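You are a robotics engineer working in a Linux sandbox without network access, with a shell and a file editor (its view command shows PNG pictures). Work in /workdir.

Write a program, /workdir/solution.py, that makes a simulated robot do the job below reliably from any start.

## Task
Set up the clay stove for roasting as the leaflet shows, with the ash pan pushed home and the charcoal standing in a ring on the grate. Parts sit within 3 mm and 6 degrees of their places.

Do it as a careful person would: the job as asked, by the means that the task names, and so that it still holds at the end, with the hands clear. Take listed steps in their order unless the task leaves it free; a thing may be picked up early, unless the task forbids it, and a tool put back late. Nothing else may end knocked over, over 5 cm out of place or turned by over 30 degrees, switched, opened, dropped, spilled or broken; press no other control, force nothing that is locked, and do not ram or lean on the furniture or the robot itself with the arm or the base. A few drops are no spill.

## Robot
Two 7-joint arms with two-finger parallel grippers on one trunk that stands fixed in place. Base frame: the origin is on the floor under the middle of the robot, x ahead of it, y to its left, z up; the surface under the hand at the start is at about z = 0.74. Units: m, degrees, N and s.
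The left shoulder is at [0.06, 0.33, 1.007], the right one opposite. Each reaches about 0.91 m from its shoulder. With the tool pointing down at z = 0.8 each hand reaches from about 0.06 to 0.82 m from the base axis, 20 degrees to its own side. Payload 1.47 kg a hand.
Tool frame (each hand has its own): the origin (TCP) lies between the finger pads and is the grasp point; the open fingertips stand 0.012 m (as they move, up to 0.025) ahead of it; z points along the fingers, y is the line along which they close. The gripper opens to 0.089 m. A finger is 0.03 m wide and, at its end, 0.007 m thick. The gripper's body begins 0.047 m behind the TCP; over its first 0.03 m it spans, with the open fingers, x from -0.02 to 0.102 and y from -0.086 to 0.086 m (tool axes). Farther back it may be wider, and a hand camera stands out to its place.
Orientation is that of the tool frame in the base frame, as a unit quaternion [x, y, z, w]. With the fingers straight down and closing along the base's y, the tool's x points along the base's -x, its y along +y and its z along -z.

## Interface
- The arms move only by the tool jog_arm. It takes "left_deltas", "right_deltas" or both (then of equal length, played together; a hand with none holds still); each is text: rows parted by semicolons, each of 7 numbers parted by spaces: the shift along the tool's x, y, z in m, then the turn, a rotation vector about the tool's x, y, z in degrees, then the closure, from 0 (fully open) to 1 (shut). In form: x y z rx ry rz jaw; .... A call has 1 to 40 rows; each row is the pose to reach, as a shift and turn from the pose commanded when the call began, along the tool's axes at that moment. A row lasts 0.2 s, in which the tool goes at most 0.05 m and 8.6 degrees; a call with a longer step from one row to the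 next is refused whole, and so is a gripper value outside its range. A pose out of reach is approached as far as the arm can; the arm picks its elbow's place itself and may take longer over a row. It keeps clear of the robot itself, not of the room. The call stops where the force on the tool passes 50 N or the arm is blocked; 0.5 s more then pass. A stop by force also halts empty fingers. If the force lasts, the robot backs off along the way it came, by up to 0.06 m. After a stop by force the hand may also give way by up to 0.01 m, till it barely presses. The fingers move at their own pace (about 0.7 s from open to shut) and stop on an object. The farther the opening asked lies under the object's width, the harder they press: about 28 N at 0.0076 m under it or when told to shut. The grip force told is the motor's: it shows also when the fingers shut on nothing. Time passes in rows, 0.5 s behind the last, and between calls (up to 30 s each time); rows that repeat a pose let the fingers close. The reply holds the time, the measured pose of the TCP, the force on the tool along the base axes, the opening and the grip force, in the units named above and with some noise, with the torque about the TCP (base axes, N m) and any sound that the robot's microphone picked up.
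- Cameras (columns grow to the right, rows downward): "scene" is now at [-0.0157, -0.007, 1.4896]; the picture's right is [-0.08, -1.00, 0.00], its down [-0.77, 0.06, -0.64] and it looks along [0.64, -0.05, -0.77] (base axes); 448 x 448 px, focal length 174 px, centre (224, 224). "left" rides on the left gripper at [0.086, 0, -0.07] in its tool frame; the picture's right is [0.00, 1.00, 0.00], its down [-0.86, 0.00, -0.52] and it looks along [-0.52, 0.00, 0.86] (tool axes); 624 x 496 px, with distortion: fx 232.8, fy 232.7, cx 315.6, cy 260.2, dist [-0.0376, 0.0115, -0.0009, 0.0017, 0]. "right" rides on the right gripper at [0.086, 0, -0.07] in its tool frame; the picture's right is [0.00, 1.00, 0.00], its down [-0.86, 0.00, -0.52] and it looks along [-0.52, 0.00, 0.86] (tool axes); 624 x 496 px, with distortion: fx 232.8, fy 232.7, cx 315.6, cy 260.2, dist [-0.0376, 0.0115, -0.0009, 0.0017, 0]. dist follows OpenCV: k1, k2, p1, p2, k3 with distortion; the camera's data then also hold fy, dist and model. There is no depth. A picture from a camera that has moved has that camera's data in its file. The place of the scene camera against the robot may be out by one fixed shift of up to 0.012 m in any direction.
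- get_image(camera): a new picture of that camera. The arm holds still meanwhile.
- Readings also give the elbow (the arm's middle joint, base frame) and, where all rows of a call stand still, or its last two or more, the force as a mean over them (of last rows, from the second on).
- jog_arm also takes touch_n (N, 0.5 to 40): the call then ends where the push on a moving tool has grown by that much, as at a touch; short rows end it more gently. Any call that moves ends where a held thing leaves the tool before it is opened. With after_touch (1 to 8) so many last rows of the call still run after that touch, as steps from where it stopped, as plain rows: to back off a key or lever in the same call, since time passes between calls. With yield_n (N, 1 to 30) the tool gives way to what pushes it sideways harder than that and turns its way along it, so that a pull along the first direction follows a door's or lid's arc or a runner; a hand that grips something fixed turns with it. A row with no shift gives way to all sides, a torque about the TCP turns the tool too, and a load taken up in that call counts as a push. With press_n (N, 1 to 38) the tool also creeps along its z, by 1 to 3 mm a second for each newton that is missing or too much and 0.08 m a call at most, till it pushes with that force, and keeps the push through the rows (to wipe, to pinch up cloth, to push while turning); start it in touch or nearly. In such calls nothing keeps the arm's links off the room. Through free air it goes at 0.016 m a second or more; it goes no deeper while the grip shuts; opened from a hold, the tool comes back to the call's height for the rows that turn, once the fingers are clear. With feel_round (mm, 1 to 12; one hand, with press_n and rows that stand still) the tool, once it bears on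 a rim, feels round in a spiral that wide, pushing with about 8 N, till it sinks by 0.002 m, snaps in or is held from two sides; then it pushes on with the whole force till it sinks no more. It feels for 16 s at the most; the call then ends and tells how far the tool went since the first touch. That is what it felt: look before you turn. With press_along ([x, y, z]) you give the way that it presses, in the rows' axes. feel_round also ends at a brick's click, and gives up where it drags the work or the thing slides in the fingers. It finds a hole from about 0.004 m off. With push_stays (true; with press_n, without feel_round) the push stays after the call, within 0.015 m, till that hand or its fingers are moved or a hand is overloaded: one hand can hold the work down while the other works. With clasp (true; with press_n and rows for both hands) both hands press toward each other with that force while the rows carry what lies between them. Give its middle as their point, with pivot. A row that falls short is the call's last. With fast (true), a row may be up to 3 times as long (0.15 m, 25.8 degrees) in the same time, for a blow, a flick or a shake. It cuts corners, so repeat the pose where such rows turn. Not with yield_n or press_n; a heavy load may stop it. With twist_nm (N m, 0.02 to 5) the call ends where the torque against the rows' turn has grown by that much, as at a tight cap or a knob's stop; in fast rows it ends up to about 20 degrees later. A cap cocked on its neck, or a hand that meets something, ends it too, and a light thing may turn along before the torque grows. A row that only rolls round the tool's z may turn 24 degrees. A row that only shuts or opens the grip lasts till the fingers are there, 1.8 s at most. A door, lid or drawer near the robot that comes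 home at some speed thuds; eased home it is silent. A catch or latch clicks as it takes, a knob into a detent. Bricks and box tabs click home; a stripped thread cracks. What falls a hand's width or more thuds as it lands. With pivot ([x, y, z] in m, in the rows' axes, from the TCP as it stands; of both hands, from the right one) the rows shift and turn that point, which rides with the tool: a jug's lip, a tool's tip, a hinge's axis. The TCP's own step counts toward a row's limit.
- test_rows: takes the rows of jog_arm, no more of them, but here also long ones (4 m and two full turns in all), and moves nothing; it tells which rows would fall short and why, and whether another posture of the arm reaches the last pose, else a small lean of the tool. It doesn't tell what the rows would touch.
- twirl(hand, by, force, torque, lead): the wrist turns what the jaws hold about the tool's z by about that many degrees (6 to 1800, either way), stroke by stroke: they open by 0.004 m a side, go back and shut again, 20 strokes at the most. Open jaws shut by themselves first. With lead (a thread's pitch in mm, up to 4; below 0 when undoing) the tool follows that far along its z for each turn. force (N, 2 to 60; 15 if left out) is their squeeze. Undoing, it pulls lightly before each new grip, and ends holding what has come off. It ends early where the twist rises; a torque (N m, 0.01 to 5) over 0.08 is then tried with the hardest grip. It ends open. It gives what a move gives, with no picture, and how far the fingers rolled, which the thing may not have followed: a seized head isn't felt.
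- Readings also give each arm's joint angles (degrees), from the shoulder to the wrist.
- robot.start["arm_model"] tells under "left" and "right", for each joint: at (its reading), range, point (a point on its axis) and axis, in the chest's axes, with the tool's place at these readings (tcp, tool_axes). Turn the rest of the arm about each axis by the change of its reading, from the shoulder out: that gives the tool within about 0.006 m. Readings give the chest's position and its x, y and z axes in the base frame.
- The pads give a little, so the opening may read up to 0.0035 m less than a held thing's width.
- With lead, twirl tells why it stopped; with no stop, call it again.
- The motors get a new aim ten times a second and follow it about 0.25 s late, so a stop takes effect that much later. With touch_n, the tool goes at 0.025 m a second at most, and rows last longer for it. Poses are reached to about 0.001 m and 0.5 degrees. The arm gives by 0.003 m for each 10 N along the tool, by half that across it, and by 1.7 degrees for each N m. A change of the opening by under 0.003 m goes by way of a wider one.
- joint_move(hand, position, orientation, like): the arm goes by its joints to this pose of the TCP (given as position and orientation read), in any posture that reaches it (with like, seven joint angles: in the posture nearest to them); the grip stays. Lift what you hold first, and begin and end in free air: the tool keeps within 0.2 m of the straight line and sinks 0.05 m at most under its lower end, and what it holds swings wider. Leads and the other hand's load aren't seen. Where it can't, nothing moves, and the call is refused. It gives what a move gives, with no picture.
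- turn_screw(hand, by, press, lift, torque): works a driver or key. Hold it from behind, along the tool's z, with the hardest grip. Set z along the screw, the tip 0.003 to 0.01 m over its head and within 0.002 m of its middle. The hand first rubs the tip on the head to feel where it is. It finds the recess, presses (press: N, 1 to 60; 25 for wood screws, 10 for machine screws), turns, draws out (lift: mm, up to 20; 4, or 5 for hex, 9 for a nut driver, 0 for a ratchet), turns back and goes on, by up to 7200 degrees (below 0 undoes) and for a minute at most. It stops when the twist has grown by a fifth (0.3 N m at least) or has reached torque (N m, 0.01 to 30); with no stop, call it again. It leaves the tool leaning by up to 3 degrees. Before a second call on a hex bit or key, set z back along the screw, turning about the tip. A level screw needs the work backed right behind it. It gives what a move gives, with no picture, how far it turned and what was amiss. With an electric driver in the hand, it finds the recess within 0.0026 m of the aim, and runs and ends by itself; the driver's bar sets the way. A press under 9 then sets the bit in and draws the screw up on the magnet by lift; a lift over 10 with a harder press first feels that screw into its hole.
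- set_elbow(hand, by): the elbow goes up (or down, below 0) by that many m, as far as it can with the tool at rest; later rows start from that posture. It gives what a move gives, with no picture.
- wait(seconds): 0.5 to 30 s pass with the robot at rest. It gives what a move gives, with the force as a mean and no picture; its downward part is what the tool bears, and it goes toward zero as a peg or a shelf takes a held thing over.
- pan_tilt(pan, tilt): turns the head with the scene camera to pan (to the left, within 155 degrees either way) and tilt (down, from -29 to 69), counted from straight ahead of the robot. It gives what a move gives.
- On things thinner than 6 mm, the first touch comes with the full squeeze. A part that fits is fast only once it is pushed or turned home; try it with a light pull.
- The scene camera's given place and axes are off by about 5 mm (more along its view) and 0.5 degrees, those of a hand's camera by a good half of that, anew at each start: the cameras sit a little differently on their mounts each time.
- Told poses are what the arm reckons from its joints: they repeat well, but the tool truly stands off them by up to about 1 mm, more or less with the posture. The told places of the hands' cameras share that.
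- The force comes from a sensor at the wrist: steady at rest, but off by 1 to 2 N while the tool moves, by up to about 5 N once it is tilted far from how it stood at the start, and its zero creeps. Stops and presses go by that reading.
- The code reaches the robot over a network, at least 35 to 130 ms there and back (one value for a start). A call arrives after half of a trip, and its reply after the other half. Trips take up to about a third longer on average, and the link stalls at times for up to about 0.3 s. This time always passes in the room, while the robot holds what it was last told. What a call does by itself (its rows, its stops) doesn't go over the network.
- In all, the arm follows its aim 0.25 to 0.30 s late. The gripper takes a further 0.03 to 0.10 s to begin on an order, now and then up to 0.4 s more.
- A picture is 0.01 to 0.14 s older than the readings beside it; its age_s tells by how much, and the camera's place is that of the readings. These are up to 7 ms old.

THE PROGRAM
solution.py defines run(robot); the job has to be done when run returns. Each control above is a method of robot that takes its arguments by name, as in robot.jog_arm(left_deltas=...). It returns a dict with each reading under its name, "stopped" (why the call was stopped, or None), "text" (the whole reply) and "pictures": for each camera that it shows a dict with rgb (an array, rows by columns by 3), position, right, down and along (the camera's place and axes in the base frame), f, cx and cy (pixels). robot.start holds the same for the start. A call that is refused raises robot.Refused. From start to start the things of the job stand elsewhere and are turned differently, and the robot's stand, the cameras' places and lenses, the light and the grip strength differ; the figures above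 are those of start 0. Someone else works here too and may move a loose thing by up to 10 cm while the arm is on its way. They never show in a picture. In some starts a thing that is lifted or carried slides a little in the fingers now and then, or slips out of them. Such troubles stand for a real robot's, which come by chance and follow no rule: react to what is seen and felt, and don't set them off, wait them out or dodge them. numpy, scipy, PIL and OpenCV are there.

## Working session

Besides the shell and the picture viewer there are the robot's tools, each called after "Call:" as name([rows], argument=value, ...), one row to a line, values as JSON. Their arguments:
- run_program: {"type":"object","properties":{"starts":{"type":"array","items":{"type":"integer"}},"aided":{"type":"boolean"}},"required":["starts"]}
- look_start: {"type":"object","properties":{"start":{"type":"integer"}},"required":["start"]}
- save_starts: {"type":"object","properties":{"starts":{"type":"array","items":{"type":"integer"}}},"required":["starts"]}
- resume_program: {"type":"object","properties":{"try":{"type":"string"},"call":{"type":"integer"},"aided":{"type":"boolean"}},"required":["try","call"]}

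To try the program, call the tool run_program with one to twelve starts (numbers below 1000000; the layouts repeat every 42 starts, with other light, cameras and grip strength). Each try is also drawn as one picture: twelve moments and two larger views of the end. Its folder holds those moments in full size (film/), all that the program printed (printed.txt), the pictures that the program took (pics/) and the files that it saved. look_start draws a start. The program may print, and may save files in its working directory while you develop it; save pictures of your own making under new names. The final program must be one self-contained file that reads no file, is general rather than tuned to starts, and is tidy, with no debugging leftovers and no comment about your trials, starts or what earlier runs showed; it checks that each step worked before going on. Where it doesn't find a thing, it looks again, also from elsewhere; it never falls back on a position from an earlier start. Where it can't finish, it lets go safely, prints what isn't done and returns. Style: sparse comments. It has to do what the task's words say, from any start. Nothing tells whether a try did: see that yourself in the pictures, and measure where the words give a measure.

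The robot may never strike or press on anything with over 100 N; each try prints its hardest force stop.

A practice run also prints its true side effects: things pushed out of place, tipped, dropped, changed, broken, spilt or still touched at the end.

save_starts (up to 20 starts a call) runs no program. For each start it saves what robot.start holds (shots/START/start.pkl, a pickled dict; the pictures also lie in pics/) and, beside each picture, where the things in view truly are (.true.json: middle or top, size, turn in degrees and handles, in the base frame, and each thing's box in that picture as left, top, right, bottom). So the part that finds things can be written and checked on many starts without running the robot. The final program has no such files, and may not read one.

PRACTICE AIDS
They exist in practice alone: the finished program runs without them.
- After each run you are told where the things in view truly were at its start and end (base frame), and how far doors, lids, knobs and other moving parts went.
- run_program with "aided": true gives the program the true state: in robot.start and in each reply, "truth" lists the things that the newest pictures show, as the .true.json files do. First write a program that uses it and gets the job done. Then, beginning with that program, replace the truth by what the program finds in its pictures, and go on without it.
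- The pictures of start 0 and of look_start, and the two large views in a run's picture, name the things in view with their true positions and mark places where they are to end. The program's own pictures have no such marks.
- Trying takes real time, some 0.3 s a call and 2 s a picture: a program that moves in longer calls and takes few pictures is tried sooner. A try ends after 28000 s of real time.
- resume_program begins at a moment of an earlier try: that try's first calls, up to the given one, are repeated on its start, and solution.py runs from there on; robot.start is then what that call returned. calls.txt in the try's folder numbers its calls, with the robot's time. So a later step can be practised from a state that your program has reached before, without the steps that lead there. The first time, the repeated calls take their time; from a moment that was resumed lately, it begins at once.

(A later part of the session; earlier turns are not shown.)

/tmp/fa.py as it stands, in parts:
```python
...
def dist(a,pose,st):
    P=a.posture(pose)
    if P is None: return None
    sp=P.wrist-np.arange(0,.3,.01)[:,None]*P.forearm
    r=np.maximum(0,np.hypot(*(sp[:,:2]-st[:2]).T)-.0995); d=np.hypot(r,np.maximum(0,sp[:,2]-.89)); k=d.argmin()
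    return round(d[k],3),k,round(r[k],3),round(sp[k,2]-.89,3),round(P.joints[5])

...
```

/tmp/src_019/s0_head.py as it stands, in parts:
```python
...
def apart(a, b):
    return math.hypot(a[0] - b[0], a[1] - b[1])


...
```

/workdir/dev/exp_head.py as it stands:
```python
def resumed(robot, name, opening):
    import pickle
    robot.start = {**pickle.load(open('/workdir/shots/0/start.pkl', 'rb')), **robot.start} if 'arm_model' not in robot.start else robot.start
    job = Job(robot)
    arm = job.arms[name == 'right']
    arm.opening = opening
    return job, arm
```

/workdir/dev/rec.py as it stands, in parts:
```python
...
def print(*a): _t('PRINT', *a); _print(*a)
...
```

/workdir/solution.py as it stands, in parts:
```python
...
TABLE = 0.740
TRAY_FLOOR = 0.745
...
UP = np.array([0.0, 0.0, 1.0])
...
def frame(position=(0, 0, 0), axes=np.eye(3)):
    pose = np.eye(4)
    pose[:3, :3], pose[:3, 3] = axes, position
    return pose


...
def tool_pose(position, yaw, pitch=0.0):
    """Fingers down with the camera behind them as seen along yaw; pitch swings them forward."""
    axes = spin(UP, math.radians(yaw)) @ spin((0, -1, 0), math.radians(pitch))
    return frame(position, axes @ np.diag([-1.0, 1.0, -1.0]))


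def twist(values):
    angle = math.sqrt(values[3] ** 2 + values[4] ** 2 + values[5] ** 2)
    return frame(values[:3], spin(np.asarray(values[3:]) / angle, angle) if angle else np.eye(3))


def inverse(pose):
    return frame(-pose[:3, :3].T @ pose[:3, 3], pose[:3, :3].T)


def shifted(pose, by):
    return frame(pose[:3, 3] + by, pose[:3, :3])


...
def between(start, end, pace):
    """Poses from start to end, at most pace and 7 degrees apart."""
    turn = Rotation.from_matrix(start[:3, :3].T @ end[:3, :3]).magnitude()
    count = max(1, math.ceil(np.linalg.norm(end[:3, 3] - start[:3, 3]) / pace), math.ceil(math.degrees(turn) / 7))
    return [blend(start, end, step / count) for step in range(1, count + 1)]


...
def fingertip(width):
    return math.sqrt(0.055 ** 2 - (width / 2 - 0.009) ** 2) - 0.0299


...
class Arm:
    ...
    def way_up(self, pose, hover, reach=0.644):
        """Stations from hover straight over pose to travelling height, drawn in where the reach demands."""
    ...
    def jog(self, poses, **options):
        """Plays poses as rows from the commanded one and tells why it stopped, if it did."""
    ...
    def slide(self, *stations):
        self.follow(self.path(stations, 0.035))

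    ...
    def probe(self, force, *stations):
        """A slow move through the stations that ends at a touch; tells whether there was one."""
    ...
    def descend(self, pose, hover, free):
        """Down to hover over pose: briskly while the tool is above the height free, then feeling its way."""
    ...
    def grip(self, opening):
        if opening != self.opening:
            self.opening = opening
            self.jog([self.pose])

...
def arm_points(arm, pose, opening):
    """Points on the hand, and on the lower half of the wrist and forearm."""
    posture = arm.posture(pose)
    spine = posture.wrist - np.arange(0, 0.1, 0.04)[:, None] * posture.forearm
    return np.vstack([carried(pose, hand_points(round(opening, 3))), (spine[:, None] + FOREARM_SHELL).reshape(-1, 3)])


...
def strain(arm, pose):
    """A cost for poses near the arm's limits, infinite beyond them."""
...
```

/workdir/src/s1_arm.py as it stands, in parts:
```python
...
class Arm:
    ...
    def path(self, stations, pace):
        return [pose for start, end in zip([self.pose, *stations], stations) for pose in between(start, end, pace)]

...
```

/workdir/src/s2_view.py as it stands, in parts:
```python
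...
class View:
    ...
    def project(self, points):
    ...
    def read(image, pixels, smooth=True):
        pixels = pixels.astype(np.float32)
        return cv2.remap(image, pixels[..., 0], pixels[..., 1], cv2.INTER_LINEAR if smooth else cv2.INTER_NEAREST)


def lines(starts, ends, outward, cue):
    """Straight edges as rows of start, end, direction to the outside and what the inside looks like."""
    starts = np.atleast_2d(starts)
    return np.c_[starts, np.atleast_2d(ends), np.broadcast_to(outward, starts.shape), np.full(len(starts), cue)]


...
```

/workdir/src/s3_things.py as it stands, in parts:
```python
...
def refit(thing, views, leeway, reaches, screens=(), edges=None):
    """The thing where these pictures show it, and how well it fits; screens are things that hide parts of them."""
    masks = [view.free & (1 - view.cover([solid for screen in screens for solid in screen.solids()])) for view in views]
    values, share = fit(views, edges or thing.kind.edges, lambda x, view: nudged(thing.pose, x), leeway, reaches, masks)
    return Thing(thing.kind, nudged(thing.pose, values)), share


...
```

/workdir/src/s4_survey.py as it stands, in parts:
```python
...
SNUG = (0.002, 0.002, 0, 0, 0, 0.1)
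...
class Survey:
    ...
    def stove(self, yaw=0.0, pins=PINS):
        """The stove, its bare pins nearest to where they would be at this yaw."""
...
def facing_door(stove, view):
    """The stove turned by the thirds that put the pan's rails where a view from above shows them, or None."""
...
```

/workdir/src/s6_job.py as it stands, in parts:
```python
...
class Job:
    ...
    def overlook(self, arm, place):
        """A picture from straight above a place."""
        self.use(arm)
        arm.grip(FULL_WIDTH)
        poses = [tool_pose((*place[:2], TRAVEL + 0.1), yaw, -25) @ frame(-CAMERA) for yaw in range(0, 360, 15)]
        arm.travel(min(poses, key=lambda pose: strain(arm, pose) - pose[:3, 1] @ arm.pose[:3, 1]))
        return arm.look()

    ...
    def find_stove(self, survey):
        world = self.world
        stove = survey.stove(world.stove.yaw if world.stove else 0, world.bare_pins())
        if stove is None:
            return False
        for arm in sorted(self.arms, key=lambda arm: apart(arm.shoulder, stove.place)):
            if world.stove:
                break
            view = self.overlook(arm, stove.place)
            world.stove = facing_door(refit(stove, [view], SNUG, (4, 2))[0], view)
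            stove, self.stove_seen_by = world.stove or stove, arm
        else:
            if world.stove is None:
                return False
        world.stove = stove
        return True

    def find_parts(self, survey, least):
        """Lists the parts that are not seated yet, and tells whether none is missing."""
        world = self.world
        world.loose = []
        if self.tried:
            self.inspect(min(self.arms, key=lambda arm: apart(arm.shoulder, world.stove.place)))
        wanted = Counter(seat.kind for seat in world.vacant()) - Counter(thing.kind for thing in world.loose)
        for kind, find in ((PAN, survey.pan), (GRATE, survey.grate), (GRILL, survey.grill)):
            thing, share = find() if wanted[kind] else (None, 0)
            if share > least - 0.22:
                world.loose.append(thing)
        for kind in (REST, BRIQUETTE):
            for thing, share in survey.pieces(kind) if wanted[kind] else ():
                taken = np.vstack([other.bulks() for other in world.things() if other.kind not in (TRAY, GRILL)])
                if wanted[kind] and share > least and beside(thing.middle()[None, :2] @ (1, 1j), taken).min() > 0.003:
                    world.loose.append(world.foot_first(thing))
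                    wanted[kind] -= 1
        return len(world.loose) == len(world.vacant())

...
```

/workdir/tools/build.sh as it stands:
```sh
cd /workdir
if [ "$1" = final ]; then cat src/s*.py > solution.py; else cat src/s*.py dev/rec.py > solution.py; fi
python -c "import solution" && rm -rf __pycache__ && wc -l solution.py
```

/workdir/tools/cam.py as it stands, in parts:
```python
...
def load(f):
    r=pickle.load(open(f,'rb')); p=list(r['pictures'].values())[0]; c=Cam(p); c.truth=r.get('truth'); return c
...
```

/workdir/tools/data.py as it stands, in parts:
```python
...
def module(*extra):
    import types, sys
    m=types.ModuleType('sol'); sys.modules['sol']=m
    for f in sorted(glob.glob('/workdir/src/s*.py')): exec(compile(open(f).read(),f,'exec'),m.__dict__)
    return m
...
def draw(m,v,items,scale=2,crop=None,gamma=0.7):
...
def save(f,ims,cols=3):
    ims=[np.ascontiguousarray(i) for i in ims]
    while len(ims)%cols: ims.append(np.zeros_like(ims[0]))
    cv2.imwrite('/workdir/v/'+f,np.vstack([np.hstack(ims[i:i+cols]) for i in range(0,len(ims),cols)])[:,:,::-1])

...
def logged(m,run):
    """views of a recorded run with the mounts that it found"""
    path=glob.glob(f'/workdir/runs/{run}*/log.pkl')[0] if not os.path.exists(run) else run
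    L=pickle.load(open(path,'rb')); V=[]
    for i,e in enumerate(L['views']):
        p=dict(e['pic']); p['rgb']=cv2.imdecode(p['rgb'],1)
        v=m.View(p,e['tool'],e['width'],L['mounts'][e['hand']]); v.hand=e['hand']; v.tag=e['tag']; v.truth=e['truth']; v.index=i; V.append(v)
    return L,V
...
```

```bash
cd /workdir && cat dev/exp_wedge.py; echo ------; cat dev/exp_wedge2.py; echo -----; for r in 016 017 018 019; do echo == $r; tail -n 32 runs/${r}_start79/trace.txt | cut -c1-190; done; tail -n 12 runs/023_start33/printed.txt
```

```text
def run(robot):
    job = Job(robot)
    job.survey()
    world = job.world
    thing = [t for t in world.loose if world.leans(t)][0]
    move = world.relay(thing)
    thing = job.take(move)
    arm = move.arm
    start = arm.pose
    print('pose', np.round(start, 4).tolist())
    for z in (0.002, 0.004, 0.006, 0.009, 0.012, 0.016, 0):
        arm.slide(shifted(start, z * UP))
        robot.wait(seconds=1)
    robot.get_image(camera=arm.name)
------


def run(robot):
    job, arm = resumed(robot, 'right', 0)
    arm.grip(0.04)
    top = frame((0.4965, -0.414, 0.80), arm.pose[:3, :3])
    arm.slide(shifted(arm.pose, 0.03 * UP), top)
    arm.grip(0)
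    arm.probe(3, shifted(top, -0.02 * UP))
    touch = arm.pose
    for depth in (0.002, 0.005, 0.008, 0.011, 0.013):
        arm.jog(between(arm.pose, shifted(touch, -depth * UP), 0.001))
        arm.pose = shifted(touch, -depth * UP)
        truth = robot.get_image(camera='right')['truth']
        print(depth, [(t['centre'], t['foot_top_z']) for t in truth if t['name'] == 'pot rest' and t['centre'][1] < -0.39])
    arm.pose = arm.measured
    arm.slide(shifted(touch, 0.05 * UP))
    arm.grip(0.08)
    truth = robot.get_image(camera='right')['truth']
    print([(t['centre'], t['foot_top_z']) for t in truth if t['name'] == 'pot rest' and t['centre'][1] < -0.39])
-----
== 016
  20.8    view 8 r survey
  23.8    #16 by_joints r [0.2804, -0.494, 1.08] w 0.0887 F [-0.1, 0.1, 0.2] M [-0.02, -0.03, 0.0] j7 54.1 
  23.8    view 9 r survey
  23.8    fit calibrate [-2.6, -1.2, 5.1] [0.0, 0.0, 0.0] 0.91
  23.8    fit calibrate [0.1, 0.1, -0.1] [0.1, 0.0, 0.2] 0.91
  27.6    #18 by_joints r [0.6568, -0.018, 1.0266] w 0.0887 F [0.2, 0.3, 0.0] M [-0.03, 0.03, -0.03] j7 52.7 
  27.6    view 10 r find_stove
  27.6    fit find_stove stove (0.7034,-0.0293,0.7400,34.2) 1.00 d [-0.1, -0.2, 0.0] -0.2
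  27.6 SURVEY True stov(0.703,-0.029,-86) tray(0.664,-0.380,91) tray(0.699,0.260,85) leaf(0.924,-0.348,-90) ash (0.760,0.171,-95) grat(0.790,0.297,25) gril(0.709,-0.378,91) pot (0.567,-0.365
  42.4    #20 grip r [0.6571, -0.0166, 1.0253] w 0.0394 F [0.0, 0.1, 0.2] M [0.0, 0.0, 0.0] j7 52.9 
  45.0    #21 by_joints r [0.4968, -0.4156, 1.0251] w 0.0394 F [-0.3, 0.2, -0.1] M [-0.03, -0.05, 0.0] j7 70.0 
  46.8    #22 slide r [0.496, -0.4164, 0.9746] w 0.0394 F [0.1, 0.1, -0.1] M [-0.02, 0.01, 0.01] j7 69.9 
  53.6    #23 probe r [0.496, -0.4165, 0.8229] w 0.0394 F [0.0, 0.0, -0.1] M [0.0, 0.0, 0.01] j7 70.0 
  53.6    view 11 r take
  53.6    fit take pot rest (0.4961,-0.4105,0.7400,-1.0) 0.53 d [-0.1, 5.9, 0.0] 0.0
  56.4    #25 probe r [0.4958, -0.41, 0.7729] w 0.0394 F [-0.1, -0.1, -0.3] M [0.01, -0.03, 0.01] j7 70.9 
  57.6    #26 grip r [0.4952, -0.41, 0.773] w 0.0245 F [-2.6, 0.1, 0.8] M [0.02, 0.03, 0.0] j7 70.9 
  57.6 PRINT pose [[0.1567, -0.9877, 0.0, 0.4961], [-0.9877, -0.1567, 0.0, -0.4105], [0.0, 0.0, -1.0, 0.773], [0.0, 0.0, 0.0, 1.0]]
  58.5    #27 slide r [0.4952, -0.4101, 0.7733] w 0.0245 F [-1.5, -0.3, -3.5] M [0.03, 0.03, 0.02] j7 70.9 
  60.1    #28 run r [0.4959, -0.41, 0.7739] w 0.0245 F [-1.4, 0.0, -3.7] M [-0.01, 0.06, 0.02] j7 70.8 
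  60.9    #29 slide r [0.4959, -0.41, 0.7755] w 0.0245 F [-0.1, 0.1, -4.0] M [0.01, 0.08, 0.05] j7 70.8 
  62.5    #30 run r [0.4959, -0.41, 0.7754] w 0.0245 F [0.5, 0.3, -4.0] M [0.03, 0.05, 0.05] j7 70.8 
  63.3    #31 slide r [0.496, -0.4099, 0.7773] w 0.0245 F [0.5, 0.3, -3.9] M [0.05, 0.09, 0.06] j7 70.8 
  64.9    #32 run r [0.4959, -0.41, 0.7773] w 0.0245 F [0.3, 0.4, -3.8] M [0.04, 0.07, 0.07] j7 70.8 
  65.7    #33 slide r [0.496, -0.4099, 0.7803] w 0.0245 F [0.7, 0.5, -4.5] M [0.03, 0.07, 0.06] j7 70.7 
  67.3    #34 run r [0.4956, -0.4104, 0.781] w 0.0245 F [0.2, 0.8, -4.2] M [0.01, 0.09, 0.13] j7 70.5 
  68.1    #35 slide r [0.4959, -0.4104, 0.784] w 0.0245 F [0.3, 0.5, -4.2] M [0.03, 0.09, 0.1] j7 70.6 
  69.7    #36 run r [0.4958, -0.4104, 0.7838] w 0.0245 F [0.3, 0.5, -4.1] M [0.02, 0.07, 0.09] j7 70.6 
  70.5    #37 slide r [0.4958, -0.4106, 0.7873] w 0.0245 F [-1.5, 0.1, -4.0] M [0.03, 0.12, 0.11] j7 70.6 
  72.1    #38 run r [0.4963, -0.4105, 0.7875] w 0.0245 F [-1.2, 0.0, -4.2] M [0.02, 0.14, 0.09] j7 70.7 
  72.9    #39 slide r [0.4963, -0.4102, 0.7737] w 0.0245 F [-0.7, 0.2, -0.8] M [0.04, -0.12, 0.1] j7 70.6 
  74.5    #40 run r [0.4963, -0.4102, 0.7737] w 0.0245 F [1.7, 0.1, 0.5] M [0.0, -0.16, 0.1] j7 70.6 
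== 017
  58.5    #1 slide r [0.4959, -0.4099, 0.7792] w 0.0245 F [-1.1, -0.1, -3.9] M [0.05, 0.13, 0.07] j7 70.8 
  59.4    #2 slide r [0.4984, -0.4102, 0.7805] w 0.0245 F [0.8, 1.4, -3.0] M [0.01, -0.38, 0.17] j7 71.6 
  60.2    #3 slide r [0.4998, -0.4107, 0.7803] w 0.0252 F [-1.0, -0.1, -2.3] M [0.03, -0.56, 0.04] j7 72.3 
  61.0    #4 slide r [0.5019, -0.4108, 0.7801] w 0.0269 F [-2.2, -0.2, -1.7] M [0.03, -0.66, 0.01] j7 72.9 
  61.8    #5 slide r [0.5042, -0.4103, 0.7796] w 0.0279 F [-1.2, 0.5, -1.9] M [-0.01, -0.65, -0.01] j7 73.5 
  62.6    #6 slide r [0.5058, -0.4107, 0.7782] w 0.0289 F [-0.4, 0.5, -1.9] M [0.02, -0.59, 0.04] j7 73.8 
  63.5    #7 slide r [0.5075, -0.4104, 0.778] w 0.0292 F [-0.1, 0.4, -2.1] M [0.05, -0.49, 0.05] j7 74.0 
  64.5    #8 slide r [0.5143, -0.4106, 0.7808] w 0.0252 F [3.4, 0.8, 13.5] M [-0.25, 0.22, 0.06] j7 74.5 
  65.3    #9 slide r [0.5113, -0.4101, 0.7882] w 0.0 F [1.0, 0.7, 0.5] M [-0.08, -0.06, 0.07] j7 74.4 
  66.9    #10 run r [0.5112, -0.4101, 0.7881] w 0.0 F [1.1, 0.3, 1.2] M [-0.09, -0.07, 0.08] j7 74.4 
  66.9    view 0 r run
== 018
  59.9    #2 slide r [0.4978, -0.4145, 0.7998] w 0.0405 F [-0.3, 0.0, -0.1] M [0.0, -0.05, 0.0] j7 70.2 
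  61.2    #3 grip r [0.4973, -0.4142, 0.8002] w 0.0 F [-0.3, 0.0, -0.1] M [0.0, -0.06, 0.0] j7 70.2 
  62.4    #4 probe r [0.4977, -0.4143, 0.7942] w 0.0 F [-0.8, 0.0, 0.9] M [0.0, -0.06, 0.0] j7 70.2 TOUCH
  63.6    #5 run r [0.4977, -0.4143, 0.7941] w 0.0 F [-2.0, 0.1, 4.6] M [0.04, 0.01, 0.0] j7 70.2 
  63.6 PRINT 0.002 [([0.496, -0.414, 0.758], [0.746, 0.77])]
  65.1    #7 run r [0.4978, -0.4142, 0.794] w 0.0 F [-5.2, 0.7, 11.1] M [0.03, 0.09, 0.01] j7 70.2 
  65.1 PRINT 0.005 [([0.496, -0.414, 0.758], [0.746, 0.77])]
  66.7    #9 run r [0.498, -0.4143, 0.7939] w 0.0 F [-8.3, 1.1, 17.1] M [0.05, 0.16, 0.01] j7 70.2 
  66.7 PRINT 0.008 [([0.496, -0.414, 0.758], [0.746, 0.77])]
  68.2    #11 run r [0.4981, -0.4143, 0.7937] w 0.0 F [-9.1, 1.3, 22.6] M [0.08, 0.19, 0.01] j7 70.1 
  68.2 PRINT 0.011 [([0.496, -0.414, 0.758], [0.746, 0.77])]
  69.5    #13 run r [0.4982, -0.4141, 0.7935] w 0.0 F [-11.0, 1.6, 26.6] M [0.08, 0.24, 0.02] j7 70.1 
  69.5 PRINT 0.013 [([0.497, -0.414, 0.758], [0.745, 0.77])]
  70.6    #15 slide r [0.4959, -0.4143, 0.8314] w 0.0 F [0.1, 0.0, -0.2] M [0.0, 0.01, 0.0] j7 70.2 
  70.6 Traceback (most recent call last):
  File "solution.py", line 1781, in run
    try: _run(_Robot(robot))
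         ~~~~^^^^^^^^^^^^^^^
  File "solution.py", line 1705, in run
    arm.slide(shifted(touch, 0.05 * UP))
    ~~~~~~~~~^^^^^^^^^^^^^^^^^^^^^^^^^^^
  File "solution.py", line 264, in slide
    self.follow(self.path(stations, 0.035))
    ~~~~~~~~~~~^^^^^^^^^^^^^^^^^^^^^^^^^^^^
  File "solution.py", line 269, in follow
    self.arrive(rows[-1], self.jog(rows))
    ~~~~~~~~~~~^^^^^^^^^^^^^^^^^^^^^^^^^^
  File "solution.py", line 244, in arrive
    raise Trouble(f'a thing slipped out of the {self.name} hand' if stopped and 'left the tool' in stopped else
                  f'the {self.name} arm stopped short')
<run_path>.Trouble: the right arm stopped short

== 019
 782.6    #362 travel l [0.3711, 0.1782, 1.0547] w 0.0887 F [-0.7, 0.6, -0.1] M [-0.11, -0.09, -0.03] j7 -5.5 
 782.6    view 76 l survey
 784.9    #364 travel l [0.696, 0.078, 1.06] w 0.0887 F [-0.9, 0.8, -0.8] M [-0.15, -0.15, -0.05] j7 -1.0 
 784.9    view 77 l survey
 787.2    #366 travel l [0.6916, 0.3991, 1.0604] w 0.0887 F [-0.1, 1.3, -0.5] M [-0.19, -0.03, -0.1] j7 -9.2 
 787.2    view 78 l survey
 789.5    #368 travel l [0.2797, 0.4936, 1.0801] w 0.0887 F [-0.3, 0.4, 0.2] M [-0.07, -0.02, -0.01] j7 53.2 
 789.5    view 79 l survey
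 791.0    #370 grip r [0.2802, -0.4939, 1.0803] w 0.0887 F [0.4, -0.5, -0.2] M [0.07, 0.05, 0.01] j7 53.6 
 793.2    #371 travel r [0.3708, -0.1784, 1.0555] w 0.0887 F [0.5, -0.5, -0.1] M [0.08, 0.05, 0.04] j7 -5.4 
 793.2    view 80 r survey
 795.4    #373 travel r [0.6953, -0.0776, 1.0615] w 0.0887 F [0.4, -0.3, -0.2] M [0.06, 0.04, 0.02] j7 -0.6 
 795.4    view 81 r survey
 797.7    #375 travel r [0.6917, -0.3991, 1.0602] w 0.0887 F [0.7, -0.4, -0.1] M [0.06, 0.08, 0.01] j7 -9.0 
 797.7    view 82 r survey
 800.6    #377 travel r [0.28, -0.4933, 1.0799] w 0.0887 F [0.5, -0.5, -0.1] M [0.07, 0.07, 0.01] j7 53.3 
 800.6    view 83 r survey
 808.4    #379 travel r [0.5377, 0.0315, 1.025] w 0.0887 F [0.9, -0.5, -0.1] M [0.08, 0.12, -0.03] j7 95.1 
 808.4    view 84 r inspect
 808.4    fit see_stove stove (0.5717,-0.0037,0.7400,-14.0) 1.00 d [0.5, 0.2, 0.0] -0.2
 808.4    fit inspect briquette (0.6116,-0.0136,0.8280,-13.5) 1.00 d [0.0, 0.1, 0.0] 0.5
 808.4    fit inspect briquette (0.6000,0.0259,0.8280,46.0) 1.00 d [-0.0, 0.2, 0.0] -0.1
 808.4    fit inspect briquette (0.5605,0.0349,0.8280,106.1) 1.00 d [-0.8, 0.1, 0.0] 0.1
 808.4    fit inspect briquette (0.5330,0.0060,0.8280,166.4) 1.00 d [-1.1, -0.1, 0.0] 0.4
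 808.4    fit inspect briquette (0.5438,-0.0331,0.8280,-133.9) 1.00 d [-0.5, 0.3, 0.0] 0.1
 808.4    fit inspect briquette (0.5838,-0.0431,0.8280,-73.9) 1.00 d [0.1, 0.7, 0.0] 0.1
 808.4    fit inspect pot rest (0.4875,-0.0281,0.8900,-14.0) 1.00 d [-0.1, -0.2, 0.0] 0.0
 808.4    fit inspect pot rest (0.6351,-0.0641,0.8900,-14.0) 1.00 d [0.3, 0.4, 0.0] 0.0
 808.4 SURVEY True stov(0.572,-0.004,-14) tray(0.665,-0.380,91) tray(0.699,0.257,85) leaf(0.924,-0.348,-90) gril(0.711,-0.379,91) pot (0.498,-0.416,1)
 808.4 NO MOVE
 814.7    #381 travel r [0.28, -0.4942, 1.0796] w 0.0887 F [0.3, -0.3, -0.1] M [0.05, 0.04, 0.0] j7 53.2 
 814.7 PRINT Not in place: 1 pot rest, 1 grill
Traceback (most recent call last):
  File "solution.py", line 1793, in run
    arm.descend(shifted(base, -0.02 * UP), 0.02, 0.9); err('above')
    ~~~~~~~~~~~^^^^^^^^^^^^^^^^^^^^^^^^^^^^^^^^^^^^^^
  File "solution.py", line 297, in descend
    raise Trouble(f'the {self.name} hand cannot reach there')
<run_path>.Trouble: the right hand cannot reach there
```

```bash
cd /workdir && cat dev/resume.py; sed -n 20,32p runs/016_start79/calls.txt | cut -c1-200; ls runs/016_start79 runs/016_start79/pics | head -40
```

```text
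_run1 = run
def run(robot):
    base = pickle.load(open('/workdir/shots/0/start.pkl', 'rb'))
    start = {**base, **robot.start}
    start['pictures'] = {h: robot.get_image(camera=h)['pictures'][h] for h in ('left', 'right')}
    robot.start = start
    _run1(robot)
20 42.4 s jog_arm
21 45.0 s joint_move
22 46.8 s jog_arm
23 53.6 s jog_arm
24 53.6 s get_image
25 56.4 s jog_arm
26 57.6 s jog_arm
27 58.5 s jog_arm
28 60.1 s wait
29 60.9 s jog_arm
30 62.5 s wait
31 63.3 s jog_arm
32 64.9 s wait
runs/016_start79:
calls.txt
film
film.png
log.pkl
pics
printed.txt
solution.py
trace.txt

runs/016_start79/pics:
000_left.json
000_left.png
000_right.json
000_right.png
000_scene.json
000_scene.png
004_left.json
004_left.png
006_left.json
006_left.png
008_left.json
008_left.png
011_left.json
011_left.png
013_right.json
013_right.png
015_right.json
015_right.png
018_right.json
018_right.png
020_right.json
020_right.png
023_right.json
023_right.png
030_right.json
030_right.png
050_right.json
050_right.png
```

```bash
cd /workdir && cat dev/exp_head.py; python - <<'EOF'
import sys; sys.path.insert(0,'tools')
from data import *
m=module()
L,V=logged(m,'016_start79')
v=V[11]
px=v.project(np.array([[0.496,-0.414,0.758]]))[0]
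print(px,[t for t in v.truth if t['name'] in('pot rest','grill tray')])
save('w37.png',[draw(m,v,[],5,(px[0],px[1],70)),draw(m,V[-1],[],5,(px[0],px[1],70))],2)
EOF
```

```text
def resumed(robot, name, opening):
    import pickle
    robot.start = {**pickle.load(open('/workdir/shots/0/start.pkl', 'rb')), **robot.start} if 'arm_model' not in robot.start else robot.start
    job = Job(robot)
    arm = job.arms[name == 'right']
    arm.opening = opening
    return job, arm
[311.28709676 267.46019256] [{'name': 'pot rest', 'centre': [0.496, -0.414, 0.758], 'size': [0.025, 0.025, 0.024], 'yaw': -134.0, 'tilt': 0, 'foot_top_z': [0.746, 0.77]}, {'name': 'pot rest', 'centre': [0.567, -0.364, 0.757], 'size': [0.025, 0.025, 0.024], 'yaw': -36.0, 'tilt': 0, 'foot_top_z': [0.745, 0.769]}, {'name': 'pot rest', 'centre': [0.482, -0.171, 0.752], 'size': [0.025, 0.025, 0.024], 'yaw': -1.0, 'tilt': 0, 'foot_top_z': [0.74, 0.764]}, {'name': 'grill tray', 'centre': [0.664, -0.38, 0.747], 'size': [0.26, 0.34, 0.014], 'yaw': -89.0, 'tilt': 0, 'foot_top_z': [0.74, 0.754]}]
```

View /workdir/v/w37.png

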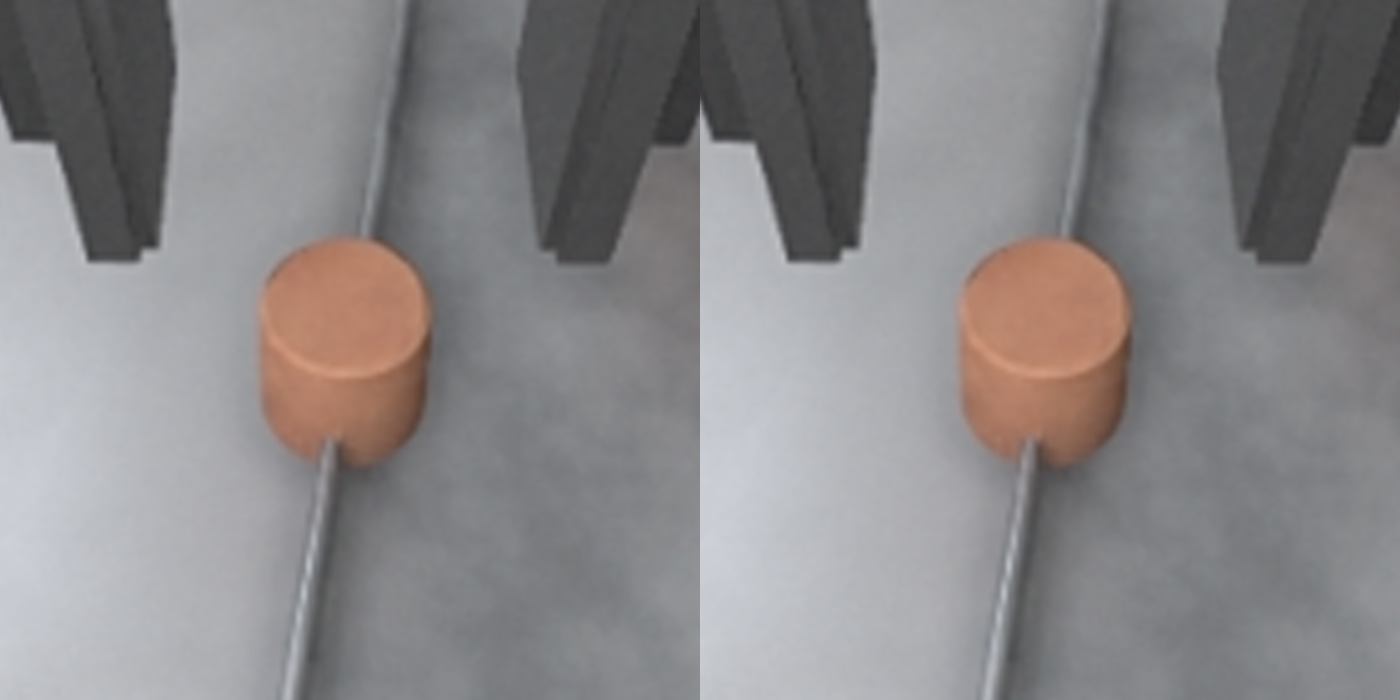

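```bash
cd /workdir && cat > dev/exp_wedge3.py <<'EOF'


def run(robot):
    job, right = resumed(robot, 'right', 0)
    left = job.arms[0]
    left.grip(0)
    tip = np.array([0.522, -0.345, TRAY_FLOOR])
    mine = arm_points(right, right.pose, 0.024)
    best = None
    for yaw in range(0, 360, 10):
        for pitch in (30, 38, 45, -30, -38, -45, -52):
            pose = tool_pose(tip + 0.015 * abs(math.sin(math.radians(pitch))) * UP, yaw, pitch) @ frame((0, 0, -fingertip(0)))
            if strain(left, pose) < 3 and left.way_up(pose, 0.05):
                points = arm_points(left, pose, 0)
                if points[np.linalg.norm(points - tip, axis=1) > 0.05, 2].min() > 0.768:
                    gap = np.linalg.norm(points[:, None] - mine[::2], axis=2).min()
                    if best is None or gap > best[0]:
                        best = gap, yaw, pitch, pose
    print(best[:3])
    pose = best[3]
    away = -pose[:3, 2] * (1, 1, 0)
    away /= np.linalg.norm(away)
    left.descend(shifted(pose, 0.08 * away), 0.05, TABLE + 0.2)
    left.slide(shifted(pose, 0.05 * UP))
    print('touch', left.probe(3, shifted(pose, -0.01 * UP)), left.measured[:3, 3])
    left.jog([left.pose] * 8, press_n=25, push_stays=True, press_along=(-left.pose[2, :3]).tolist())
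    print('left load', left.load)
    start = right.pose
    for z in np.arange(0.002, 0.025, 0.002):
        right.jog([shifted(start, z * UP)] * 3)
        right.pose = shifted(start, z * UP)
        reply = robot.get_image(camera='right')
        print(round(z, 3), 'load', right.load, 'z', right.measured[2, 3].round(4), 'w', right.width, 'left', reply.get('left_wrist_force'),
              [(t['name'], t['centre'], t['tilt']) for t in reply['truth'] if t['centre'][1] < -0.37 and t['name'] in ('pot rest', 'grill tray')])
        if right.load > 30 or right.width < 0.01:
            break
EOF
cat src/s*.py dev/exp_head.py dev/exp_wedge3.py > solution.py
```

```text
(no output)
```

Call:
resume_program(try="016_start79", call=26, aided=true)

```text
start 79: the program ran to its end; ended at 94 s after 31 calls; force stops 0; side effects: stove right is still touched; st rest0 is still touched; picture: runs/029_start79/film.png
truly, at the start (base frame, m): clay stove middle [0.703, -0.029, 0.821], turned -86.0 degrees; ash pan middle [0.76, 0.171, 0.758], turned -95.0 degrees; clay grate middle [0.791, 0.297, 0.762], turned -95.0 degrees; charcoal briquette middle [0.675, 0.447, 0.767], turned -58.0 degrees; charcoal briquette middle [0.458, 0.045, 0.767], turned 45.0 degrees; charcoal briquette middle [0.564, 0.315, 0.772], turned -139.0 degrees; charcoal briquette middle [0.635, 0.341, 0.772], turned 23.0 degrees; charcoal briquette middle [0.428, 0.364, 0.767], turned 154.0 degrees; charcoal briquette middle [0.428, -0.059, 0.767], turned 91.0 degrees; pot rest middle [0.496, -0.414, 0.758], turned -134.0 degrees; pot rest middle [0.567, -0.364, 0.757], turned -36.0 degrees; pot rest middle [0.482, -0.171, 0.752], turned -1.0 degrees; round grill middle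 [0.709, -0.379, 0.759], turned -89.0 degrees; charcoal tray middle [0.699, 0.26, 0.747], turned -95.0 degrees
truly, at the end (base frame, m): clay stove middle [0.703, -0.029, 0.821], turned -86.0 degrees; ash pan middle [0.76, 0.171, 0.758], turned -95.0 degrees; clay grate middle [0.791, 0.297, 0.762], turned -95.0 degrees; charcoal briquette middle [0.675, 0.447, 0.767], turned -58.0 degrees; charcoal briquette middle [0.458, 0.045, 0.767], turned 45.0 degrees; charcoal briquette middle [0.564, 0.315, 0.772], turned -139.0 degrees; charcoal briquette middle [0.635, 0.341, 0.772], turned 23.0 degrees; charcoal briquette middle [0.428, 0.364, 0.767], turned 154.0 degrees; charcoal briquette middle [0.428, -0.059, 0.767], turned 91.0 degrees; pot rest middle [0.495, -0.417, 0.76], turned -135.0 degrees; pot rest middle [0.568, -0.368, 0.757], turned -36.0 degrees; pot rest middle [0.482, -0.171, 0.752], turned -1.0 degrees; round grill middle [0.709, -0.385, 0.759], turned -90.0 degrees; grill tray middle [0.664, -0.385, 0.748], turned -90.0 degrees; stove leaflet middle [0.945, -0.35, 0.873], turned -90.0 degrees
(np.float64(0.012683790122039983), 280, 30)
touch True [ 0.5199 -0.333   0.7732]
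left load -24.7
0.002 load 4.5 z 0.7729 w 0.0245 left None [('pot rest', [0.497, -0.415, 0.758], 0), ('grill tray', [0.665, -0.381, 0.747], 0)]
0.004 load 8.9 z 0.7729 w 0.0245 left None [('pot rest', [0.497, -0.415, 0.758], 0), ('grill tray', [0.665, -0.381, 0.747], 0)]
0.006 load 9.5 z 0.7747 w 0.0245 left None [('pot rest', [0.497, -0.415, 0.758], 0), ('grill tray', [0.665, -0.381, 0.747], 0)]
0.008 load 12.1 z 0.7763 w 0.0241 left None [('pot rest', [0.497, -0.416, 0.758], 0), ('grill tray', [0.665, -0.382, 0.747], 0)]
0.01 load 12.2 z 0.7782 w 0.0241 left None [('pot rest', [0.497, -0.416, 0.758], 0), ('grill tray', [0.665, -0.382, 0.747], 0)]
0.012 load 12.3 z 0.78 w 0.0241 left None [('pot rest', [0.497, -0.416, 0.758], 0), ('grill tray', [0.665, -0.382, 0.747], 0)]
0.014 load 12.5 z 0.7822 w 0.0235 left None [('pot rest', [0.497, -0.416, 0.758], 0), ('grill tray', [0.665, -0.383, 0.747], 0)]
0.016 load 14.2 z 0.7826 w 0.0235 left None [('pot rest', [0.497, -0.416, 0.758], 0), ('grill tray', [0.665, -0.383, 0.747], 0)]
0.018 load 14.7 z 0.784 w 0.0235 left None [('pot rest', [0.496, -0.416, 0.758], 0), ('grill tray', [0.665, -0.384, 0.747], 0)]
0.02 load 16.6 z 0.7854 w 0.0235 left None [('pot rest', [0.496, -0.417, 0.759], 0), ('grill tray', [0.665, -0.384, 0.747], 0)]
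0.022 load 18.5 z 0.7863 w 0.0231 left None [('pot rest', [0.496, -0.417, 0.759], 0), ('grill tray', [0.664, -0.385, 0.747], 0)]
0.024 load 18.7 z 0.7878 w 0.0231 left None [('pot rest', [0.495, -0.417, 0.76], 1), ('grill tray', [0.664, -0.385, 0.748], 0)]
```

```bash
cd /workdir && cat > dev/exp_wedge4.py <<'EOF'


def run(robot):
    job, arm = resumed(robot, 'right', 0)
    arm.grip(0.04)
    arm.slide(shifted(arm.pose, 0.04 * UP))
    pose = tool_pose((0.496, -0.414, 0.7555), 1, 0) @ frame((0, 0, -fingertip(0.024)))
    arm.slide(shifted(pose, 0.04 * UP))
    print('touch', arm.probe(3, pose))
    arm.grip(0)
    pivot = frame((0.496, -0.414, 0.75))
    held = inverse(pivot) @ arm.pose
    for lift, angle in ((0.003, 0), (0.003, 6), (0.003, -6), (0.004, 12), (0.005, -12), (0.006, 12), (0.007, -12), (0.008, 18), (0.009, -18), (0.01, 0)):
        target = shifted(pivot, lift * UP) @ twist([0, 0, 0, math.radians(angle), 0, 0]) @ held
        rows = between(arm.pose, target, 0.002) + [target] * 2
        arm.jog(rows)
        arm.pose = target
        reply = robot.get_image(camera='right')
        print(lift, angle, 'load', arm.load, 'w', arm.width, robot.wait(seconds=0.5)['right_moment'],
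              [(t['name'], t['centre'], t['tilt']) for t in reply['truth'] if t['centre'][1] < -0.37 and t['name'] in ('pot rest', 'grill tray')])
        if arm.width < 0.01:
            break
EOF
cat src/s*.py dev/exp_head.py dev/exp_wedge4.py > solution.py
```

```text
(no output)
```

Call:
resume_program(try="016_start79", call=26, aided=true)

```text
start 79: the program ran to its end; ended at 96 s after 32 calls; force stops 0; side effects: st rest0 is still touched; picture: runs/030_start79/film.png
truly, at the start (base frame, m): clay stove middle [0.703, -0.029, 0.821], turned -86.0 degrees; ash pan middle [0.76, 0.171, 0.758], turned -95.0 degrees; clay grate middle [0.791, 0.297, 0.762], turned -95.0 degrees; charcoal briquette middle [0.675, 0.447, 0.767], turned -58.0 degrees; charcoal briquette middle [0.458, 0.045, 0.767], turned 45.0 degrees; charcoal briquette middle [0.564, 0.315, 0.772], turned -139.0 degrees; charcoal briquette middle [0.635, 0.341, 0.772], turned 23.0 degrees; charcoal briquette middle [0.428, 0.364, 0.767], turned 154.0 degrees; charcoal briquette middle [0.428, -0.059, 0.767], turned 91.0 degrees; pot rest middle [0.496, -0.414, 0.758], turned -134.0 degrees; pot rest middle [0.567, -0.364, 0.757], turned -36.0 degrees; pot rest middle [0.482, -0.171, 0.752], turned -1.0 degrees; round grill middle [0.709, -0.379, 0.759], turned -89.0 degrees; charcoal tray middle [0.699, 0.26, 0.747], turned -95.0 degrees
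truly, at the end (base frame, m): clay stove middle [0.703, -0.029, 0.821], turned -86.0 degrees; ash pan middle [0.76, 0.171, 0.758], turned -95.0 degrees; clay grate middle [0.791, 0.297, 0.762], turned -95.0 degrees; charcoal briquette middle [0.675, 0.447, 0.767], turned -58.0 degrees; charcoal briquette middle [0.458, 0.045, 0.767], turned 45.0 degrees; charcoal briquette middle [0.564, 0.315, 0.772], turned -139.0 degrees; charcoal briquette middle [0.635, 0.341, 0.772], turned 23.0 degrees; charcoal briquette middle [0.428, 0.364, 0.767], turned 154.0 degrees; charcoal briquette middle [0.428, -0.059, 0.767], turned 91.0 degrees; pot rest middle [0.496, -0.414, 0.758], turned -134.0 degrees; pot rest middle [0.568, -0.364, 0.757], turned -35.0 degrees; pot rest middle [0.482, -0.171, 0.752], turned -1.0 degrees; round grill middle [0.709, -0.379, 0.759], turned -89.0 degrees; grill tray middle [0.664, -0.38, 0.747], turned -89.0 degrees; stove leaflet middle [0.945, -0.35, 0.873], turned -90.0 degrees
touch False
0.003 0 load 3.7 w 0.0241 [0.0, -0.05, 0.02] [('pot rest', [0.496, -0.414, 0.76], 0), ('grill tray', [0.664, -0.38, 0.748], 0)]
0.003 6 load 3.5 w 0.0245 [-0.06, -0.03, 0.01] [('pot rest', [0.496, -0.415, 0.759], 1), ('grill tray', [0.664, -0.38, 0.748], 0)]
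0.003 -6 load 3.6 w 0.0245 [0.1, -0.09, 0.0] [('pot rest', [0.496, -0.412, 0.759], 0), ('grill tray', [0.664, -0.379, 0.747], 0)]
0.004 12 load -2.6 w 0.0248 [-0.08, -0.02, 0.01] [('pot rest', [0.496, -0.415, 0.758], 1), ('grill tray', [0.664, -0.381, 0.747], 0)]
0.005 -12 load -5.0 w 0.0245 [0.04, 0.03, 0.03] [('pot rest', [0.496, -0.412, 0.758], 0), ('grill tray', [0.664, -0.379, 0.747], 0)]
0.006 12 load -3.3 w 0.0245 [-0.06, -0.03, 0.0] [('pot rest', [0.496, -0.414, 0.758], 1), ('grill tray', [0.664, -0.38, 0.747], 0)]
0.007 -12 load -5.1 w 0.0241 [0.02, 0.0, -0.04] [('pot rest', [0.496, -0.413, 0.758], 0), ('grill tray', [0.664, -0.379, 0.747], 0)]
0.008 18 load -4.2 w 0.0231 [0.06, 0.0, 0.0] [('pot rest', [0.496, -0.415, 0.758], 1), ('grill tray', [0.664, -0.38, 0.747], 0)]
0.009 -18 load -3.9 w 0.0 [-0.02, -0.05, 0.0] [('pot rest', [0.496, -0.414, 0.758], 1), ('grill tray', [0.664, -0.38, 0.747], 0)]
```

```bash
cd /workdir && python - <<'EOF'
p='src/s6_job.py'; s=open(p).read()
old=s[s.index("        if stove is None:\n            return False\n        for arm in sorted"):s.index("    def find_parts(")]
new='''        if stove is None:
            return False
        if world.stove:
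            world.stove = stove
            return True
        for arm in sorted(self.arms, key=lambda arm: apart(arm.shoulder, stove.place)):
            view = self.overlook(arm, stove.place)
            world.stove, self.stove_seen_by = facing_door(refit(stove, [view], SNUG, (4, 2))[0], view), arm
            if world.stove:
                return True
        return False

'''
open(p,'w').write(s.replace(old,new))
EOF
bash tools/build.sh final; cat tools/flip.py | head -60; cat tools/slips.py; grep -c "" /dev/null; for f in runs/0*/trace.txt; do n=$(grep -c "MOVE briquette LYING" $f); [ $n -gt 0 ] && echo $f $n; done
```

```text
1793 solution.py
import sys; sys.path.insert(0,'/workdir/tools')
from mock import *
rng=np.random.default_rng(int(sys.argv[1]))
for k in range(int(sys.argv[1]),42,2):
    W=build(k); pan=[t for t in W.loose if t.kind is m.PAN][0]; W.loose.remove(pan); a=rng.choice([1,1,1,2,3])
    for _ in range(200):
        p=pan.place[:2]+rng.normal(0,.09,2); yaw=pan.yaw+rng.normal(0,40)
        th=m.Thing(m.PAN,m.upright((*p,W.floor(p)),yaw)@m.PAN_ON_TABLE[a])
        pts=np.vstack([np.linspace(s,s.mean(0),4).reshape(-1,3) for s in th.solids()]); pts[:,2]=.75
        if p[0]<.85 and m.gaps(pts,m.Scene(W.things()).bulks).min()>0.002: break
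    W.loose.append(th); out=[]; t=time.time()
    for i in range(8):
        if not any(t.lying for t in W.loose): break
        mv=W.next_move()
        if mv is None: out.append('STUCK'); break
        out.append(mv.thing.kind.name[:3]+mv.arm.name[0]+str(pitch(mv.thing.pose@mv.grip.pose))+f'({mv.cost:.1f})')
        if mv.thing.kind is m.STOVE: W.stove=m.Thing(m.STOVE,mv.goal); continue
        W.loose.remove(W.listed(mv.thing)); W.loose.append(m.Thing(mv.thing.kind,mv.goal))
    print(k,a,p.round(2),round(yaw),*out,f'{time.time()-t:.0f}s',flush=True)
import sys,glob,re,pickle
for r in sorted(glob.glob('/workdir/runs/01[2-9]*_start*'))+sorted(glob.glob('/workdir/runs/0[2-9]*_start*')):
    if len(sys.argv)>1 and not any(a in r for a in sys.argv[1:]): continue
    if '015_start37' in r: continue
    try: lines=open(r+'/trace.txt').read().split('\n')
    except: continue
    ev=[]
    for i,l in enumerate(lines):
        if ' MOVE' in l: mv=l
        if 'PRINT' in l and ('slipped' in l or 'left the tool' in l):
            vs=[int(re.search(r'view (\d+)',x).group(1)) for x in lines[i:i+40] if ' view ' in x][:8]
            ev.append((l.split()[0],mv,vs))
    if not ev: continue
    L=pickle.load(open(r+'/log.pkl','rb'))
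    for t,mv,vs in ev:
        kind=re.search(r'MOVE (\w+ ?\w*?) +(LYING)? ?(left|right) \(([-\d.]+),([-\d.]+)',mv); name=kind.group(1).split()[-1]; x,y=float(kind.group(4)),float(kind.group(5))
        c=[tt for v in vs for tt in L['views'][v]['truth'] or [] if name in tt['name'] and 'tray' not in tt['name']]
        c=sorted(c,key=lambda tt:(tt['centre'][0]-x)**2+(tt['centre'][1]-y)**2)
        odd=[tt for tt in c if tt['tilt']>3]
        print(r[14:],t,name,(x,y),'->',[(tt['centre'],tt['tilt']) for tt in (odd or c)[:1]])
0
runs/015_start41/trace.txt 2
runs/019_start7/trace.txt 1
runs/020_start10/trace.txt 1
runs/021_start20/trace.txt 1
runs/021_start60/trace.txt 1
runs/021_start7/trace.txt 3
runs/022_start36/trace.txt 1
runs/025_start41/trace.txt 1
runs/027_start125/trace.txt 1
runs/027_start2/trace.txt 1
runs/028_start125/trace.txt 1
runs/028_start14/trace.txt 1
runs/028_start20/trace.txt 1
```

```bash
cd /workdir && cat > tools/topple.py <<'EOF'
import glob,re,pickle,numpy as np,math
for r in sorted(glob.glob('/workdir/runs/0*_start*')):
    try: lines=open(r+'/trace.txt').read().split('\n')
    except: continue
    if not any('MOVE briquette LYING' in l for l in lines): continue
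    L=pickle.load(open(r+'/log.pkl','rb')); src=None; hand=None
    for i,l in enumerate(lines):
        if 'left the tool' in l and '#' in l: hand=re.search(r'\[([-\d., ]+)\]',l).group(1)
        if ' MOVE' in l:
            last=l
        if 'PRINT' in l and 'slipped' in l: src=(last,hand,l.split()[0])
        if 'MOVE briquette LYING' in l:
            a,b=[np.array(eval(x)) for x in re.findall(r'\(([-\d.,]+)\)',l)[:2]]
            vs=[int(re.search(r'view (\d+)',x).group(1)) for x in lines[i:] if ' view ' in x]
            before=[t for t in L['views'][vs[0]]['truth'] or [] if 'briq' in t['name'] and 45<t['tilt']<135]
            after=[t for v in vs[1:6] for t in L['views'][v]['truth'] or [] if 'briq' in t['name'] and math.dist(t['centre'][:2],b[:2])<.012]
            s=np.array(eval(re.findall(r'\(([-\d.,]+)\)',src[0])[0])) if src else None
            if before and s is not None:
                c=np.array(before[0]['centre'][:2]); 
                print(r[14:],'from',s[:2],'hand',src[1],'centre off',((c-s[:2])*1000).round(),'assumed foot off',((a[:2]-s[:2])*1000).round(),'yaw',before[0]['yaw'],'->',after[0]['tilt'] if after else None)
EOF
python tools/topple.py; python tools/slips.py | grep briq
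```

```text
015_start41 from [ 0.4559 -0.0386] hand 0.4582, -0.0378, 1.0027 centre off [ 26. -38.] assumed foot off [  6. -16.] yaw -142.0 -> 0
019_start7 from [0.3594 0.1639] hand 0.3589, 0.1638, 0.9973 centre off [ 66. -58.] assumed foot off [ 85. -76.] yaw -90.0 -> 180
020_start10 from [0.5089 0.3592] hand 0.5112, 0.3585, 0.9578 centre off [52. 23.] assumed foot off [79. 33.] yaw 107.0 -> 180
021_start20 from [0.626  0.5399] hand 0.6244, 0.5406, 0.9863 centre off [45. 61.] assumed foot off [68. 79.] yaw -80.0 -> 180
021_start60 from [0.3607 0.1357] hand 0.3607, 0.1345, 1.0251 centre off [-24. -30.] assumed foot off [-41. -50.] yaw 140.0 -> 180
021_start7 from [0.3975 0.0883] hand 0.398, 0.0913, 0.9649 centre off [10. 66.] assumed foot off [ 6. 39.] yaw 77.0 -> 0
021_start7 from [0.38   0.1274] hand 0.3813, 0.1257, 0.9909 centre off [  2. -50.] assumed foot off [  1. -77.] yaw 178.0 -> None
021_start7 from [0.3811 0.0506] hand 0.3847, 0.107, 0.9553 centre off [ 1. 54.] assumed foot off [-4. 82.] yaw -171.0 -> 180
022_start36 from [0.38   0.2056] hand 0.379, 0.2057, 1.0247 centre off [20. 35.] assumed foot off [ 6. 10.] yaw 59.0 -> 0
025_start41 from [0.4578 0.0822] hand 0.4587, 0.0851, 0.9586 centre off [-40.  36.] assumed foot off [-21.  14.] yaw -135.0 -> 0
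027_start125 from [0.6007 0.2551] hand 0.6002, 0.2538, 0.9899 centre off [63. 20.] assumed foot off [91. 15.] yaw 79.0 -> 180
027_start2 from [0.5306 0.1697] hand 0.5324, 0.1691, 0.9614 centre off [48. 32.] assumed foot off [31. 12.] yaw 139.0 -> 0
028_start125 from [ 0.605  -0.0689] hand 0.6052, -0.0693, 0.9479 centre off [-17.  52.] assumed foot off [-36.  73.] yaw 45.0 -> 180
028_start14 from [0.6082 0.4633] hand 0.6085, 0.4621, 0.9566 centre off [-32.  26.] assumed foot off [-16.   5.] yaw 36.0 -> 0
028_start20 from [0.4023 0.2859] hand 0.4017, 0.2858, 1.0087 centre off [-71. -55.] assumed foot off [-49. -37.] yaw -179.0 -> 0
015_start13 435.0 briquette (0.8453, 0.4647) -> [([0.838, 0.462, 0.767], 0)]
015_start13 553.7 briquette (0.8386, 0.4614) -> [([0.839, 0.462, 0.767], 0)]
015_start41 143.3 briquette (0.4559, -0.0386) -> [([0.482, -0.077, 0.756], 90)]
019_start14 616.2 briquette (0.6077, 0.4645) -> [([0.608, 0.463, 0.767], 0)]
019_start6 481.8 briquette (0.3301, 0.3403) -> [([0.38, 0.325, 0.767], 0)]
019_start7 511.7 briquette (0.3594, 0.1639) -> [([0.425, 0.106, 0.756], 90)]
020_start10 569.8 briquette (0.5089, 0.3592) -> [([0.561, 0.382, 0.761], 90)]
021_start20 515.5 briquette (0.626, 0.5399) -> [([0.671, 0.601, 0.756], 90)]
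021_start60 369.6 briquette (0.3607, 0.1357) -> [([0.337, 0.106, 0.756], 90)]
021_start7 240.8 briquette (0.3975, 0.0883) -> [([0.408, 0.154, 0.756], 90)]
021_start7 511.8 briquette (0.38, 0.1274) -> [([0.382, 0.077, 0.756], 90)]
022_start36 260.9 briquette (0.5785, 0.2309) -> [([0.565, 0.22, 0.772], 0)]
022_start36 421.2 briquette (0.38, 0.2056) -> [([0.4, 0.241, 0.756], 90)]
025_start41 196.5 briquette (0.4578, 0.0822) -> [([0.418, 0.118, 0.756], 90)]
027_start125 392.1 briquette (0.6007, 0.2551) -> [([0.664, 0.275, 0.761], 90)]
027_start2 470.8 briquette (0.5306, 0.1697) -> [([0.579, 0.202, 0.761], 90)]
028_start125 375.1 briquette (0.605, -0.0689) -> [([0.588, -0.017, 0.756], 90)]
028_start14 411.7 briquette (0.6082, 0.4633) -> [([0.576, 0.489, 0.756], 90)]
028_start20 498.2 briquette (0.4023, 0.2859) -> [([0.331, 0.231, 0.756], 90)]
```

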